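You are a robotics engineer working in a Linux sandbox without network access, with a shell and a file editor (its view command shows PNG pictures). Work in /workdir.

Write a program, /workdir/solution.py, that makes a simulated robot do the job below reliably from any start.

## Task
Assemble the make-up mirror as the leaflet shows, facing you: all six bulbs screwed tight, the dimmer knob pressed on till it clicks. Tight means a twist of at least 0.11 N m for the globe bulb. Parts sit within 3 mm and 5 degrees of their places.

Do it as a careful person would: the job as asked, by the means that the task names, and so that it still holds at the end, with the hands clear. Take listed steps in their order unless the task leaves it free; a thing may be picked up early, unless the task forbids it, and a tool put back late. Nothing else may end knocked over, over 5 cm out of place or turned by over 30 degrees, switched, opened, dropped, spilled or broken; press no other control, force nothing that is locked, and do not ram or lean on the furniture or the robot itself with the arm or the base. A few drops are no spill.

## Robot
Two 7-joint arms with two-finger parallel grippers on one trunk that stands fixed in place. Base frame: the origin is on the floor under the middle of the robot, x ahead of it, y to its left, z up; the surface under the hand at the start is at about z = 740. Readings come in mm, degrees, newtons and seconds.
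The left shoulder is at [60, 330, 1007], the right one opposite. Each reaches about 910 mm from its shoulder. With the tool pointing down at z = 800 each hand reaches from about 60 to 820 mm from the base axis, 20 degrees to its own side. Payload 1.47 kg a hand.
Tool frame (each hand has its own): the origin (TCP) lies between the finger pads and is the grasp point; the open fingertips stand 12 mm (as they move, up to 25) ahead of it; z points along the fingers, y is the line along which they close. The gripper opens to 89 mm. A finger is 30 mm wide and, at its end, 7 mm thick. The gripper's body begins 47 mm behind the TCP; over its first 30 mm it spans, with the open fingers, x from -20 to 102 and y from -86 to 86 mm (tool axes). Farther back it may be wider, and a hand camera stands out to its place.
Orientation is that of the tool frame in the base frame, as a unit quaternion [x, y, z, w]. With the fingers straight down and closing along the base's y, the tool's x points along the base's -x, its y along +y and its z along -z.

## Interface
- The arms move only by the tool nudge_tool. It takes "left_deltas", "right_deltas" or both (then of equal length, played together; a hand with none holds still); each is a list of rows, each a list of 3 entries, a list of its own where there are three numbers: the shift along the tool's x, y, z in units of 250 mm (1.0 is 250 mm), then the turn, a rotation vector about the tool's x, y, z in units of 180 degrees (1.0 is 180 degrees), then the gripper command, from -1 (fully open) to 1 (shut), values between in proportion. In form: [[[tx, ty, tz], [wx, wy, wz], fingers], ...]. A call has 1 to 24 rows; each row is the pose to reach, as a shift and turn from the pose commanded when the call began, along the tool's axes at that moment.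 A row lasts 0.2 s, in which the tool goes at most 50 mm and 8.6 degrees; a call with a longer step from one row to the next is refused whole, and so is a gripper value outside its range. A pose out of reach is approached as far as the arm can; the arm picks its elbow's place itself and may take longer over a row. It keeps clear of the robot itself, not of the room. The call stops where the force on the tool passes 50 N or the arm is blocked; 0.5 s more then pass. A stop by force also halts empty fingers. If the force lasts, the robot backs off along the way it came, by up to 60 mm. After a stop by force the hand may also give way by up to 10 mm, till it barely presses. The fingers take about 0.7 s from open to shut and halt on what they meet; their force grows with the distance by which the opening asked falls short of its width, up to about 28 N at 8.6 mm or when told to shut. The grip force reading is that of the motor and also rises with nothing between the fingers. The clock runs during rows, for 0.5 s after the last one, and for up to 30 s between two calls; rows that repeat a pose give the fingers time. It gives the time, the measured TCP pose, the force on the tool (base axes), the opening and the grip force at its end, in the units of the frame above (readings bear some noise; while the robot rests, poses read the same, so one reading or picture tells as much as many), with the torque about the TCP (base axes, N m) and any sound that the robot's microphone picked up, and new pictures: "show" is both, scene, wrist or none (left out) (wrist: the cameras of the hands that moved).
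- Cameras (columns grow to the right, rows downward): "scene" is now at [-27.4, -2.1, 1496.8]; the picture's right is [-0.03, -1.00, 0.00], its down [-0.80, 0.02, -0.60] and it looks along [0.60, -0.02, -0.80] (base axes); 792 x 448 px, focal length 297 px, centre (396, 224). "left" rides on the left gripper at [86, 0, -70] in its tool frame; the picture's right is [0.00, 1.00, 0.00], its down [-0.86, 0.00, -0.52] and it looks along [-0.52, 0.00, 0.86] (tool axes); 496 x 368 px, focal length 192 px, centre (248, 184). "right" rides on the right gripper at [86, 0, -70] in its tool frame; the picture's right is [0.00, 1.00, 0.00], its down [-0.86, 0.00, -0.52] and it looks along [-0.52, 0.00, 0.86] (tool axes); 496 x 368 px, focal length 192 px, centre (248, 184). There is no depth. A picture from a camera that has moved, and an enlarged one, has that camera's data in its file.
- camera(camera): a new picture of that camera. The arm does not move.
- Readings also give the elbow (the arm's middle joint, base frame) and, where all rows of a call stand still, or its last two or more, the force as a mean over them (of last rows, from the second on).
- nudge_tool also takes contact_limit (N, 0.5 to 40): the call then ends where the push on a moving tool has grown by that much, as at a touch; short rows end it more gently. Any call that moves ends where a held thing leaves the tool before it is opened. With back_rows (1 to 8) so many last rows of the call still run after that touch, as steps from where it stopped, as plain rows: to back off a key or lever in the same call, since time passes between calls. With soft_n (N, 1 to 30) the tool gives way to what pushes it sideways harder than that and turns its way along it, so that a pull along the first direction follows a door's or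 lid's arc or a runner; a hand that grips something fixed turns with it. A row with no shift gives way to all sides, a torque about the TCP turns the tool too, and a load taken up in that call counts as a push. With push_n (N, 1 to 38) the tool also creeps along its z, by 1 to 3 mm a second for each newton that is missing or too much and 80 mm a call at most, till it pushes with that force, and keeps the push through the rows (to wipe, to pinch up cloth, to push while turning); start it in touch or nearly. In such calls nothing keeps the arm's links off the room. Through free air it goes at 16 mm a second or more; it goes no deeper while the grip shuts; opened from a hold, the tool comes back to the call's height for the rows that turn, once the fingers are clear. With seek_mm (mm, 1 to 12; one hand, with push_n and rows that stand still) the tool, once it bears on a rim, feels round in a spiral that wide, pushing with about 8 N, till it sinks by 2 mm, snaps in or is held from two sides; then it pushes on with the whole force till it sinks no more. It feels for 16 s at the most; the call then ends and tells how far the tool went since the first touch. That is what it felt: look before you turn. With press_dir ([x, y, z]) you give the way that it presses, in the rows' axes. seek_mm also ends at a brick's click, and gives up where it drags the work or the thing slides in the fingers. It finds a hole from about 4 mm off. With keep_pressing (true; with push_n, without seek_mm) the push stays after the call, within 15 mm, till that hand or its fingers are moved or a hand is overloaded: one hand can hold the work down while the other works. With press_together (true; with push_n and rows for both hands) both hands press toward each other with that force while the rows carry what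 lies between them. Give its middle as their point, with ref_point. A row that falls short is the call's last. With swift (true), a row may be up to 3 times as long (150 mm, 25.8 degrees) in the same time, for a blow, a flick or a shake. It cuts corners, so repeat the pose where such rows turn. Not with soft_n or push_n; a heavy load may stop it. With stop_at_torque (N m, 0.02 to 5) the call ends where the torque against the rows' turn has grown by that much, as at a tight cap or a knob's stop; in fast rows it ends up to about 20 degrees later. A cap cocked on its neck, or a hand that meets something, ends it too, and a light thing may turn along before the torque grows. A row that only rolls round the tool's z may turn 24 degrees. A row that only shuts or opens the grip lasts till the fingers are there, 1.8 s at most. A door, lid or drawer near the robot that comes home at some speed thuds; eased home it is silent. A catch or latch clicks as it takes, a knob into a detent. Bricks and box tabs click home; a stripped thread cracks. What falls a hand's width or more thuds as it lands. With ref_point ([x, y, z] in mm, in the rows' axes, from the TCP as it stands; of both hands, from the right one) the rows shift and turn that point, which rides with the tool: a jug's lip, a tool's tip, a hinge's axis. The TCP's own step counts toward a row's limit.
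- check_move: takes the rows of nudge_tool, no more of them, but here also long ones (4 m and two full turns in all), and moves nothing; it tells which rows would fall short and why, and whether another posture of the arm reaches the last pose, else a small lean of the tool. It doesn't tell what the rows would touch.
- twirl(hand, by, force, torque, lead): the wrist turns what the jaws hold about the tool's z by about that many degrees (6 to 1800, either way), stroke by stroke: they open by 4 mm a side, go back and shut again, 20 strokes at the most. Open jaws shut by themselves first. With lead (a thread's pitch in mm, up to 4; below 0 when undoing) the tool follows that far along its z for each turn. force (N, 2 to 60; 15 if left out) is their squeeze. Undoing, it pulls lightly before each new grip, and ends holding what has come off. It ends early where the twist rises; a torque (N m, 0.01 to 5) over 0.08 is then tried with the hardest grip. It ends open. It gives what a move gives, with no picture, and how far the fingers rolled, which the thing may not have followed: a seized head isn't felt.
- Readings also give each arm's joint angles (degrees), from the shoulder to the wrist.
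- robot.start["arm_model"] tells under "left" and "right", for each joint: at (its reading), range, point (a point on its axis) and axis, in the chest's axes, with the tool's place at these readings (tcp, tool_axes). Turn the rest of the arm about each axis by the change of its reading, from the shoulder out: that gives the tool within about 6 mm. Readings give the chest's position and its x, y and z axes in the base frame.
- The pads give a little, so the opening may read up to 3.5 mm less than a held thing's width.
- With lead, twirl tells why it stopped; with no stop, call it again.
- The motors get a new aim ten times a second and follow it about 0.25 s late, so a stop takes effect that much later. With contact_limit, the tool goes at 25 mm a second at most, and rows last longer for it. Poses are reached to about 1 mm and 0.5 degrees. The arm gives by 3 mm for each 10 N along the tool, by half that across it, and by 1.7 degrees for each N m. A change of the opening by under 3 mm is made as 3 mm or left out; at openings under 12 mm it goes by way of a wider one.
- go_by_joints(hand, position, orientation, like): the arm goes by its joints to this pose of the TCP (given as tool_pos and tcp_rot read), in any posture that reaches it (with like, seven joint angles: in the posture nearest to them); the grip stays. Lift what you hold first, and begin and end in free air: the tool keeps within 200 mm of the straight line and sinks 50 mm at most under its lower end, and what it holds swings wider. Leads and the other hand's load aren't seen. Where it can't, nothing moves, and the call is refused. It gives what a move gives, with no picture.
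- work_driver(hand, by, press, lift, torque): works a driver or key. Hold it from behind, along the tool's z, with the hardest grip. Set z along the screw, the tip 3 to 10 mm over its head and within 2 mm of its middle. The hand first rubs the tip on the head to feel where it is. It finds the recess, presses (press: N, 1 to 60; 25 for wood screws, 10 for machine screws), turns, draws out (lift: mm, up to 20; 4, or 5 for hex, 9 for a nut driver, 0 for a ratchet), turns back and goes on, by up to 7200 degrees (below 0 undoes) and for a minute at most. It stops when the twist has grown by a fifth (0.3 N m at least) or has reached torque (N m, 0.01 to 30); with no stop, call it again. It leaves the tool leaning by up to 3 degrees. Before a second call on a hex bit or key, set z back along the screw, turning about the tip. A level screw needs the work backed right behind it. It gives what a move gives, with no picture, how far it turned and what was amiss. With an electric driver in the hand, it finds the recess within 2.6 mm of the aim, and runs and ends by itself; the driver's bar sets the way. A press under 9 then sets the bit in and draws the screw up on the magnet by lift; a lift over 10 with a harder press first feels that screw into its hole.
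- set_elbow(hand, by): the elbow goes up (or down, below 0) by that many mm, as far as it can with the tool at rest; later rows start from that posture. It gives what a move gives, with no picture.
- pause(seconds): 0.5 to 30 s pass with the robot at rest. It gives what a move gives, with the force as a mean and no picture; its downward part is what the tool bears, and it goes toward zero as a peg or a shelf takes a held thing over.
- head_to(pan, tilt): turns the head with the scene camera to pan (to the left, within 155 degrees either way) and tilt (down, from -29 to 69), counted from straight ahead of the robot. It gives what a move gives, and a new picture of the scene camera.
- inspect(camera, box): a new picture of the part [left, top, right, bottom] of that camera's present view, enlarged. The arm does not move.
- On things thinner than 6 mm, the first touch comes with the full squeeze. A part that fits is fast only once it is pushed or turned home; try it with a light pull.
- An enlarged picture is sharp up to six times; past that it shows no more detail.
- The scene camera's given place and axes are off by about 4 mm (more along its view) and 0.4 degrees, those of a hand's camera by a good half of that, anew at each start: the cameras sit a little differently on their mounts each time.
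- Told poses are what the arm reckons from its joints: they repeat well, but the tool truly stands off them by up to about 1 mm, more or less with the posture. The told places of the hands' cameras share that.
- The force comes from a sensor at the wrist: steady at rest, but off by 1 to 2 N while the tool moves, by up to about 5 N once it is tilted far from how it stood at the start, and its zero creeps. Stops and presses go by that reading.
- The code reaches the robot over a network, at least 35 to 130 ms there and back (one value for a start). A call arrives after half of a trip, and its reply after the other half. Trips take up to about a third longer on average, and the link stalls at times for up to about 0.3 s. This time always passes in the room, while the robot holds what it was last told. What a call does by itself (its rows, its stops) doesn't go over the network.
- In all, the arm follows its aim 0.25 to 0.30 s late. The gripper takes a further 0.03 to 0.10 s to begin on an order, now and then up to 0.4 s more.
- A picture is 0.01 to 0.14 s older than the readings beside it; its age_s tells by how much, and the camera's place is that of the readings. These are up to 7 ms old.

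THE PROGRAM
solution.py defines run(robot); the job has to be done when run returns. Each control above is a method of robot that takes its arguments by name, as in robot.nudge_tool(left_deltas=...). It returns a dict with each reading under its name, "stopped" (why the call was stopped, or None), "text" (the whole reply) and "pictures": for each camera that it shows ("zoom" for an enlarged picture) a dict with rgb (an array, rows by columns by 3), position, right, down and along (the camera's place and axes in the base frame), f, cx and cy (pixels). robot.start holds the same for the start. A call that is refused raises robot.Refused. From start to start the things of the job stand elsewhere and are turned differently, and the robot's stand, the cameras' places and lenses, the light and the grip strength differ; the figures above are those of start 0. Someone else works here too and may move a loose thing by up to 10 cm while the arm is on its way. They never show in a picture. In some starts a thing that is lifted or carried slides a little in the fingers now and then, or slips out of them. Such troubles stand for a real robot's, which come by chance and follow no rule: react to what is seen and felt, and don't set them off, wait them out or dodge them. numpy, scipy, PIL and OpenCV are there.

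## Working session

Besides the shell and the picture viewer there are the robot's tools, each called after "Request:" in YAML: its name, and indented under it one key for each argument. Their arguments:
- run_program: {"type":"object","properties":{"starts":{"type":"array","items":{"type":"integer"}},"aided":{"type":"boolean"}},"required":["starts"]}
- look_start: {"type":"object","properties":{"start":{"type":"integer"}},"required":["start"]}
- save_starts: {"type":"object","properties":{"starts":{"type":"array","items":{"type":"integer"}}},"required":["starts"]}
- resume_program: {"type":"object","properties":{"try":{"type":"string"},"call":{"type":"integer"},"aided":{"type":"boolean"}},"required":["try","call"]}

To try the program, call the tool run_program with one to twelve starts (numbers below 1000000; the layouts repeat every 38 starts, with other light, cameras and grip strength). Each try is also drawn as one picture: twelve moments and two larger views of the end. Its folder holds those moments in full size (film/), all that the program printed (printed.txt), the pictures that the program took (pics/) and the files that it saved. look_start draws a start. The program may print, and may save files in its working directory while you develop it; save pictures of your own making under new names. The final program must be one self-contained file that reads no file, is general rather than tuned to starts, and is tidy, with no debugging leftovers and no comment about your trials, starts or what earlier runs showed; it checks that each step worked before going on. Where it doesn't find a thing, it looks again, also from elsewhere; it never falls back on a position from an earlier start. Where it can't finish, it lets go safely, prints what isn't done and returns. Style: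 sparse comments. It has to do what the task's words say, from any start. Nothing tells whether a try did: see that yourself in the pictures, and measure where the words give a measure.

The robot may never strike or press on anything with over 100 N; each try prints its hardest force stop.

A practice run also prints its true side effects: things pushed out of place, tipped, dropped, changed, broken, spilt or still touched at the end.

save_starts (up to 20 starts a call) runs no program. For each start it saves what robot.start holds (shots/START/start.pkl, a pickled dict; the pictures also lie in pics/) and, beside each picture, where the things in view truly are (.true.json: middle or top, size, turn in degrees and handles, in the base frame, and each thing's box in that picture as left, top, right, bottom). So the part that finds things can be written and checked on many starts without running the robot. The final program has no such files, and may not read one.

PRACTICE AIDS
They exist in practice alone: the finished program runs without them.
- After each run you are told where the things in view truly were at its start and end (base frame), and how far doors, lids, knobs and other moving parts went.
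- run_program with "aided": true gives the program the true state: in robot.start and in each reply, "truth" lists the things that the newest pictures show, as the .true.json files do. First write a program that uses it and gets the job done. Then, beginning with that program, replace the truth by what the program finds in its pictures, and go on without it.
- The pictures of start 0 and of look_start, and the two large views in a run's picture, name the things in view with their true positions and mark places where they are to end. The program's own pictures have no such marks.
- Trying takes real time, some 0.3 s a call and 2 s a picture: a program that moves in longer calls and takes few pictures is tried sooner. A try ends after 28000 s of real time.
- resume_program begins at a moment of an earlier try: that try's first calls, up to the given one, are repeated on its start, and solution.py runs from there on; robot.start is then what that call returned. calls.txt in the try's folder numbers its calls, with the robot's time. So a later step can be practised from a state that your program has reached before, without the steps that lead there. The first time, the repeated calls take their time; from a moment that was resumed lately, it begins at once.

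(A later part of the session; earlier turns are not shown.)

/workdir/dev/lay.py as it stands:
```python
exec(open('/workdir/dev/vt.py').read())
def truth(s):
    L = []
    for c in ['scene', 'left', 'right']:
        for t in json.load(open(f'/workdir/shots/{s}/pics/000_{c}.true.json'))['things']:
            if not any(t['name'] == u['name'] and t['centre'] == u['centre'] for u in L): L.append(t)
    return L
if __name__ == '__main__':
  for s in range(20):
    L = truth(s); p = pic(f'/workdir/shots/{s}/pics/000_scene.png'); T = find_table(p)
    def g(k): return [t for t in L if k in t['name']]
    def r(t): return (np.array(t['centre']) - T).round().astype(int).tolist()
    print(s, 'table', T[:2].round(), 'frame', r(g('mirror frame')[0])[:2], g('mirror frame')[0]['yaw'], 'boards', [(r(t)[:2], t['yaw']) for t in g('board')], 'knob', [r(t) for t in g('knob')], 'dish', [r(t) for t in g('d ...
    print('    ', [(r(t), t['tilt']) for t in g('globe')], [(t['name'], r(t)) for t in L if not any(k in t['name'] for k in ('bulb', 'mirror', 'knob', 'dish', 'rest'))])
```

View /workdir/v/a.png

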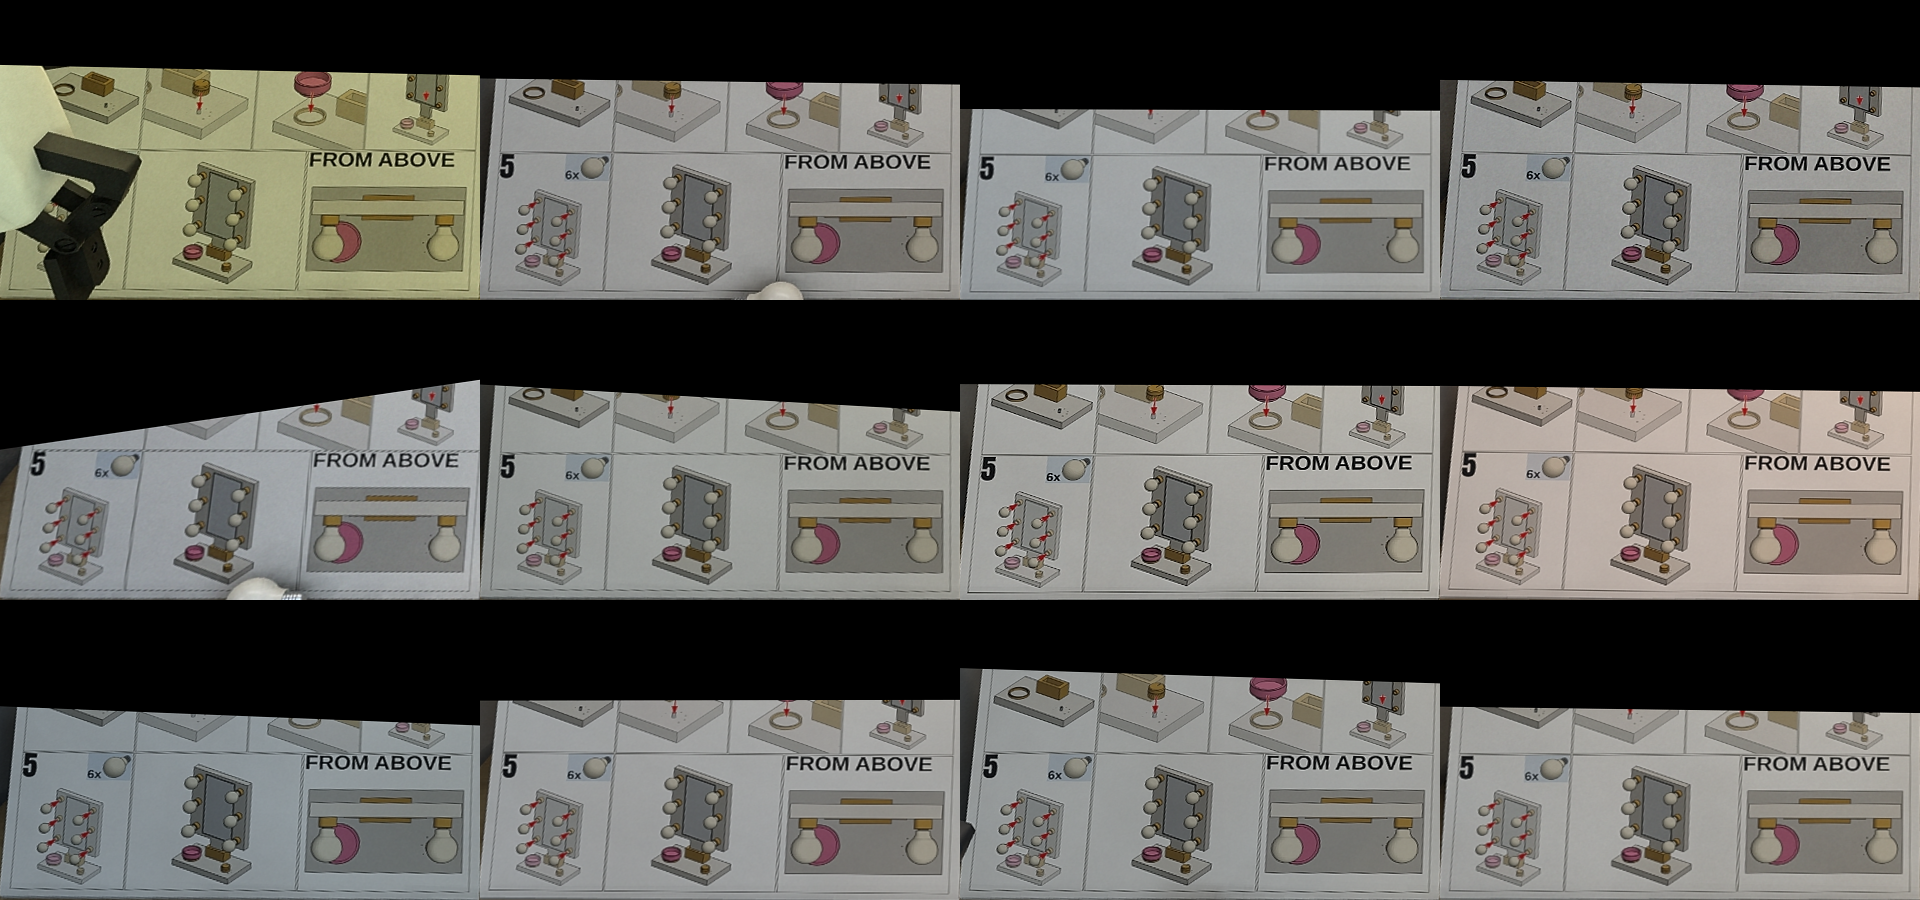

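```bash
cd /workdir && cp -r src dev/src_run041 && cat dev/ed.py && cat src/*.py | awk 'length>120 {print length": "$0}' | wc -l; python3 -c "import black" ; python3 -c "import autopep8"; python3 -c "import pycodestyle"; grep -n "twist" src/*.py | cut -c1-170; grep -ln "fit_knob\|fit_dish\|fit_bulb\|fit_frame\|twist(" dev/*.py | tr '\n' ' '
```

```text
def sub(f, a, b, n=1):
    f = f if '/' in f else __import__('glob').glob(f'/workdir/src/{f}_*.py')[0]
    s = open(f).read(); assert s.count(a) >= 1, (f, a[:60]); assert n != 1 or s.count(a) == 1, (f, a[:60], s.count(a)); open(f, 'w').write(s.replace(a, b))
def span(f, a, b, new):
    f = f if '/' in f else __import__('glob').glob(f'/workdir/src/{f}_*.py')[0]
    s = open(f).read(); assert s.count(a) == 1, (a, s.count(a)); i = s.index(a); j = s.index(b, i) if b else len(s); open(f, 'w').write(s[:i] + new + s[j:])
58
src/a_math.py:60:def twist(v):
src/a_math.py:106:        out += [shift(d * s) @ A @ twist(np.r_[0, 0, 0, w * s]) for s in np.arange(1, n + 1) / n]
src/b_arm.py:174:    def twist(self):
src/c_picture.py:24:        return self.told @ twist(self.camera.mount)
src/c_picture.py:243:        now, rows, hits = T @ twist(values[:6]), [np.c_[np.diag(1 / doubt[free]), -values[free] / doubt[free]]], []
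src/c_picture.py:256:                lens = picture.told @ twist(picture.camera.mount + step[6:] * (picture.camera is camera))
src/c_picture.py:257:                view = inv(lens) @ T @ twist(values[:6] + step[:6])
src/c_picture.py:265:    return share, T @ twist(values[:6])
src/e_find.py:59:        poses = [T @ twist((0, 0, sink, a, b, c)) for sink in (0, -20) for a in (-8, 0, 8) for b in (-9, 0, 9) for c in range(-9, 10, 3)]
src/e_find.py:147:    return [T @ twist((0, 0, 0, a * step, b * step, 0)) for a in range(-n, n + 1) for b in range(-n, n + 1)]
src/g_job.py:11:# The thread's lead in mm a degree, the degrees for which it surely runs free, and the twist to reach in N m.
src/j_bulbs.py:104:        idle = arm.twist
src/j_bulbs.py:110:        """Turns a started bulb stroke by stroke, at last in small steps, till it holds the twist."""
src/j_bulbs.py:119:            while seated and rolled(start, arm.pose) < span and idle - arm.twist < TWIST:
src/j_bulbs.py:122:                seated = steps < 3 or idle - arm.twist > .06
src/j_bulbs.py:123:            held, turned = arm.twist, rolled(start, arm.pose)
src/j_bulbs.py:126:            if arm.twist - held > TWIST - .02 and self.turned[k] > FREE_TURNS:
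src/j_bulbs.py:129:            seated = seated or arm.twist - held > .09
dev/dbg.py dev/e10.py dev/e13.py dev/fake.py dev/sim.py dev/sm.py dev/t30.py dev/t31.py dev/t32.py dev/t8.py dev/u2.py dev/w3.py Traceback (most recent call last):
  File "<string>", line 1, in <module>
    import black
ModuleNotFoundError: No module named 'black'
Traceback (most recent call last):
  File "<string>", line 1, in <module>
    import autopep8
ModuleNotFoundError: No module named 'autopep8'
Traceback (most recent call last):
  File "<string>", line 1, in <module>
    import pycodestyle
ModuleNotFoundError: No module named 'pycodestyle'
```

```bash
cd /workdir && for f in src/*.py; do awk -v f=$(basename $f | cut -c1) 'length>120 {print f":"NR": "$0}' $f; done; cat dev/sims.sh; grep -n "fit_\|twist" dev/sim.py | cut -c1-200
```

```text
b:21:     finger += [(0, 50, -80, 14), (4, 28, -71, 25), (4, 24, -105, 30)] + [(x, y, -52, 5) for x in (-16, 24) for y in (7, 21)]
b:294:         seeds = np.radians(rng.uniform([-110, -50, -150, 40, -170, -60, -170], [110, 90, 150, 150, 170, 150, 170], (count, 7)))
b:355:         """Picks among (cost, poses), shunning where it has just failed: gives the index and the postures to go by, if any."""
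b:392:             swing, way_on = norm(rotvec(inv(poses[:-1]) @ poses[1:])).sum(), norm(np.diff(poses[:, :3, 3], axis=0)).sum()
c:35:         values = cv2.remap(self.colours if plain else self.layers, grid, None, cv2.INTER_LINEAR, borderMode=cv2.BORDER_REPLICATE)
c:41:         strips = sum(self.at(pixels[:, None] + normals[:, None] * s[:, None] + d * normals[:, None, ::-1] * [1, -1], True)
c:177:                 rows.append(line(middle - c * half, middle + c * half, out, kind, max(2, int(n * (c @ half) / half.max()))))
c:216:         inner, outer = (picture.at((u + d * normals).astype('f4')[:, None] + shifts) for d in np.array([-1, 1]) * max(1.5, .8 * cell * k))
d:13: SEATS = {'knob': shift(SHAFT + 19 * Z), 'dish': shift(RING + 26 * Z), 'frame': pose((0, 29, 204), np.array([X, Z, -Y]).T)}
d:61:                       hoop(eye, RING + 2.8 * Z, 22.5, 2.3, GOLD, 16), block(eye, (0, 0, 10), (100, 57.5, 10), PALE, 12, 3)]
d:130:     for r0, h0, r1, h1, kind, n in ((12, 16, 9.5, 21, PALE, 3), (9.5, 21, 9, 26.5, PALE, 4), (6.4, 27, 6.4, 37, ANY, 5)):
e:30:         point = max((point + s * way for s in range(-260, 261, 3)), key=lambda p: evidence(picture, table_outline, shift(p)))
e:59:         poses = [T @ twist((0, 0, sink, a, b, c)) for sink in (0, -20) for a in (-8, 0, 8) for b in (-9, 0, 9) for c in range(-9, 10, 3)]
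e:152:     poses = [bulb_at(centre, heading(a) * np.sin(t) - Z * np.cos(t)) for t in np.radians([180, 165, 148, 130, 115, 100, 85, 70, 54, 36, 18, 0])
e:153:              for a in np.linspace(0, 360, int(1 + 40 * np.sin(t)), endpoint=False) if centre[2] - 35 * np.cos(t) > floor + 2]
e:156:         share, B = fit_bulb(picture, max(leans(tip @ shift(-40 * Z), 3, 2), key=lambda B: evidence(picture, bulb_outline, B)))
e:172:     guesses = [view] + [match(picture, outline, [view @ shift(0, 0, d)], reach, .7)[1] for d in range(-reach, reach + 1, 3)]
e:188:     found = [fit([picture], held_outline, L, (1, 1, 1, 3, 3, 0), 1) for L in [T] + [tip @ shift(-40 * Z) for _, tip in tips]]
f:67:         areas = {'frame': (shift(0, 0, 0), (96, 118)), 'foot': (shift(0, 0, 0), (98, 55)), 'leaflet': (shift(300, 0, 0), (305, 240))}
f:73:         """Whether the dish or the standing frame, which mirrors things, lies on the camera's line of sight to a point."""
f:75:         screens = [('dish', (0, 0, -13), (18, 18, 18))] + [('frame', (0, 0, 30), (100, 122, 45))] * ('frame' in self.fitted)
f:109:         if 'dish' in self.fitted and 'foot' in self.places and match(picture, dish_outline, [self.places['dish']], 4)[0] < .25:
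f:135:             score, T = match(picture, foot_outline, [self.places['foot'] @ turn(Z, a) for a in range(-30, 31, 3)], 120, 4)
f:156:         return {name: apply(inv(T), self.spot(name)) for name in self.loose('holder') if within(T, (110, 75), self.spot(name))}
f:195:         views = [(tilt / 10, [leaning(middle, tilt, toward, roll + sense * d) @ shift(0, 0, -215) for d in (0, 100, 200)])
f:239:             sure, T = (True, bulb_at(centre, -Z)) if self.holder_under(centre) else find_base(close, centre, self.floor(centre))
f:250:         rows = np.vstack([board_outline(eye)] + [holder_outline(eye - m) + np.r_[m, np.zeros(9)] for m in self.holders_of(name).values()])
f:252:         covers += [(self.spot(thing), radius) for kind, radius in (('bulb', GLOBE), ('knob', 15), ('dish', 32)) for thing in self.loose(kind)]
f:266:         near = [h for h in self.loose('holder') if norm((self.spot(h) + (BULB_TIP - 13) * Z - centre) / (13, 13, 6)) < 1]
f:277:             gaps[gaps > 0] = np.minimum(gaps[gaps > 0], self.room.hand_clearance(lane[gaps > 0], hand_balls(width), skip))
f:288:         return self.room.clearance(sights, 0, (name, 'table', *self.loose('board'), *self.loose('holder'), *self.fitted & set(SEATS))) < 9
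g:65:             name = min(names, key=lambda n: (self.arms_by(self.spot(n))[0] is not arm, n not in self.seen, self.spot(n)[0]))
g:90:                 if all(globe.hand_clearance(between(way[:3], 15, 8), hand_balls(48)).min() < 5 for way in self.frame_ways()):
g:106:             gap = self.room.hand_clearance([T, shift(-20 * Z) @ T], as_balls(SHAPES['bulb']), (name, holder, 'table', *self.loose('board')))
g:110:         gaps = self.room.clearance(spots[:, None] + 10 * Z, 0, (name, 'table')) * [not self.crowding(p + GLOBE * Z) for p in spots]
g:113:             places += [(25, leaning(spots[i] + (GLOBE + .5) * Z, 69, toward, roll)) for toward in (-45, 0, 45) for roll in range(0, 360, 30)]
g:127:         poses = np.array([leaning(B[:3, 3], tilt, base + toward, roll - toward) @ shift(0, 0, -depth) for depth in SIDE_DEPTHS
g:128:                           for tilt in (0, 15, 30, 42, 54) for toward in ((0, 30, -30, 60, -60, 90, -90, 180) if tilt else (0,))
g:142:         ways = [(c, [shift(0, 0, 60) @ P, P, P @ shift(0, 0, -65)]) for c, (_, T) in zip(costs, places) for P in [T @ arm.grasp]]
h:7:         poses = np.array([flat(rest[0] + x, self.table[1] + y, TABLE, -90) for x in range(150, 330, 5) for y in range(-90, 91, 10)])
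h:13:         cost = x / 8 + np.abs(y) / 60 + (y - self.table[1]) ** 2 / 2500 + np.maximum(0, 13 - gaps) * 2 + np.maximum(0, 50 - elbow_room) / 8
h:38:             stops = np.array([shift(x, y, 0) @ goal @ turn(Z, (share - 1) * swing) for x in range(0, 91, 10) for y in range(-60, 61, 20)])
h:40:             ends += [(15 + abs(swing) * (1 - share) / 8, B) for B in stops[np.argsort(norm(stops[:, :3, 3] - goal[:3, 3]))[:1]]
h:49:             grasps = [(base + tilt / 15, leaning(SLOT - (15 - tilt / 9) * Z, tilt, across + toward, roll) @ shift(0, 0, 12 - tip_depth(size)))
h:51:             tries += [(arm, size, [(c + cost + arm.strain(np.array(path) @ G).max(), G, path) for c, G in grasps for cost, path in paths])
h:102:         grasps = [(tilt / 6 - depth / 3, leaning(-depth * Z, tilt, toward, roll) @ shift(0, 0, -tip_depth(size) - tilt / 4))
h:103:                   for depth in depths for tilt in (0, 14, 28) for toward in range(0, 360, 20) for roll in ((0, 180) if tilt else (0,))]
h:157:         pokes = np.array([leaning(top, tilt, 0, roll) @ shift(0, 0, -tip_depth(0)) for tilt in (0, 12) for roll in range(0, 360, 30)])
i:6:         return [[shift(0, 0, 70) @ G @ shift(0, 0, -50), G @ shift(0, 0, -30), G, shift(0, 0, 170) @ G @ shift(0, 0, 60)]
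i:17:         grasps = [(-s[:2] @ unit(ahead[:2]) / 15, facing(shift(s), tip_depth(23) - 13, roll), [goal]) for s in SOCKETS for roll in range(0, 360, 30)]
i:27:         if not arm.move(shift(0, 0, over[2, 3] - arm.pose[2, 3]) @ arm.pose, over, step=6, swing=2, settle=1, contact_limit=12):
i:44:         side = (-1, 1)[arm.reach([(max(0, 8 - gap) if gap > 0 else np.inf, way) for gap, way in zip(gaps, ways)], width=width)]
j:48:                  [facing(M, out, first + roll) @ grasp for out, roll in ((85, 0), (LOOSE, 0), (LOOSE, span / 2), (TIGHT, span))])
j:82:                     if resisted or max(before - 1.5, TIGHT + 2) < self.standing_out(arm) < min(before + 1.5, LOOSE - .3):
j:163:         """The bulbs tip the frame forward. Tipping it back slides its tongue to the slot's front wall, which holds it upright."""
k:62:         for name, step in (('foot', self.turn_foot), ('knob', self.fit_knob), ('dish', self.fit_dish), ('frame', self.fit_frame)):
k:100:         undone = [f'the {name} is not in place' for name in ('foot', 'knob', 'dish', 'frame') if name not in self.fitted]
k:102:         print('Not done: ' + '; '.join(undone) + '.' if undone else 'The mirror is assembled and all six bulbs are tight.')
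# usage: sims.sh seeds...  (two at a time)
cd /workdir; echo "$@" | tr ' ' '\n' | xargs -P 2 -n 1 python3 dev/sim.py 2>&1 | cut -c1-330 | grep -v '^ *$' | awk '{k=$0; sub(/\([0-9]+ /,"(",k)} k!=p && k!=pp {print} {pp=p; p=k}'
58:            P = [T @ twist(np.r_[np.array(r[0]) * 250, np.array(r[1]) * 180]) for r in rows]
91:fit_globe = lambda p, c: (.9, near(W.bulbs, c)[:3, 3])
93:fit_carried = fit_held = fit_limb = lambda p, T, *a: (.9, T)
94:fit_collar = lambda *a: (.9, 37)
95:fit_foot = lambda p, T: (.9, W.foot)
```

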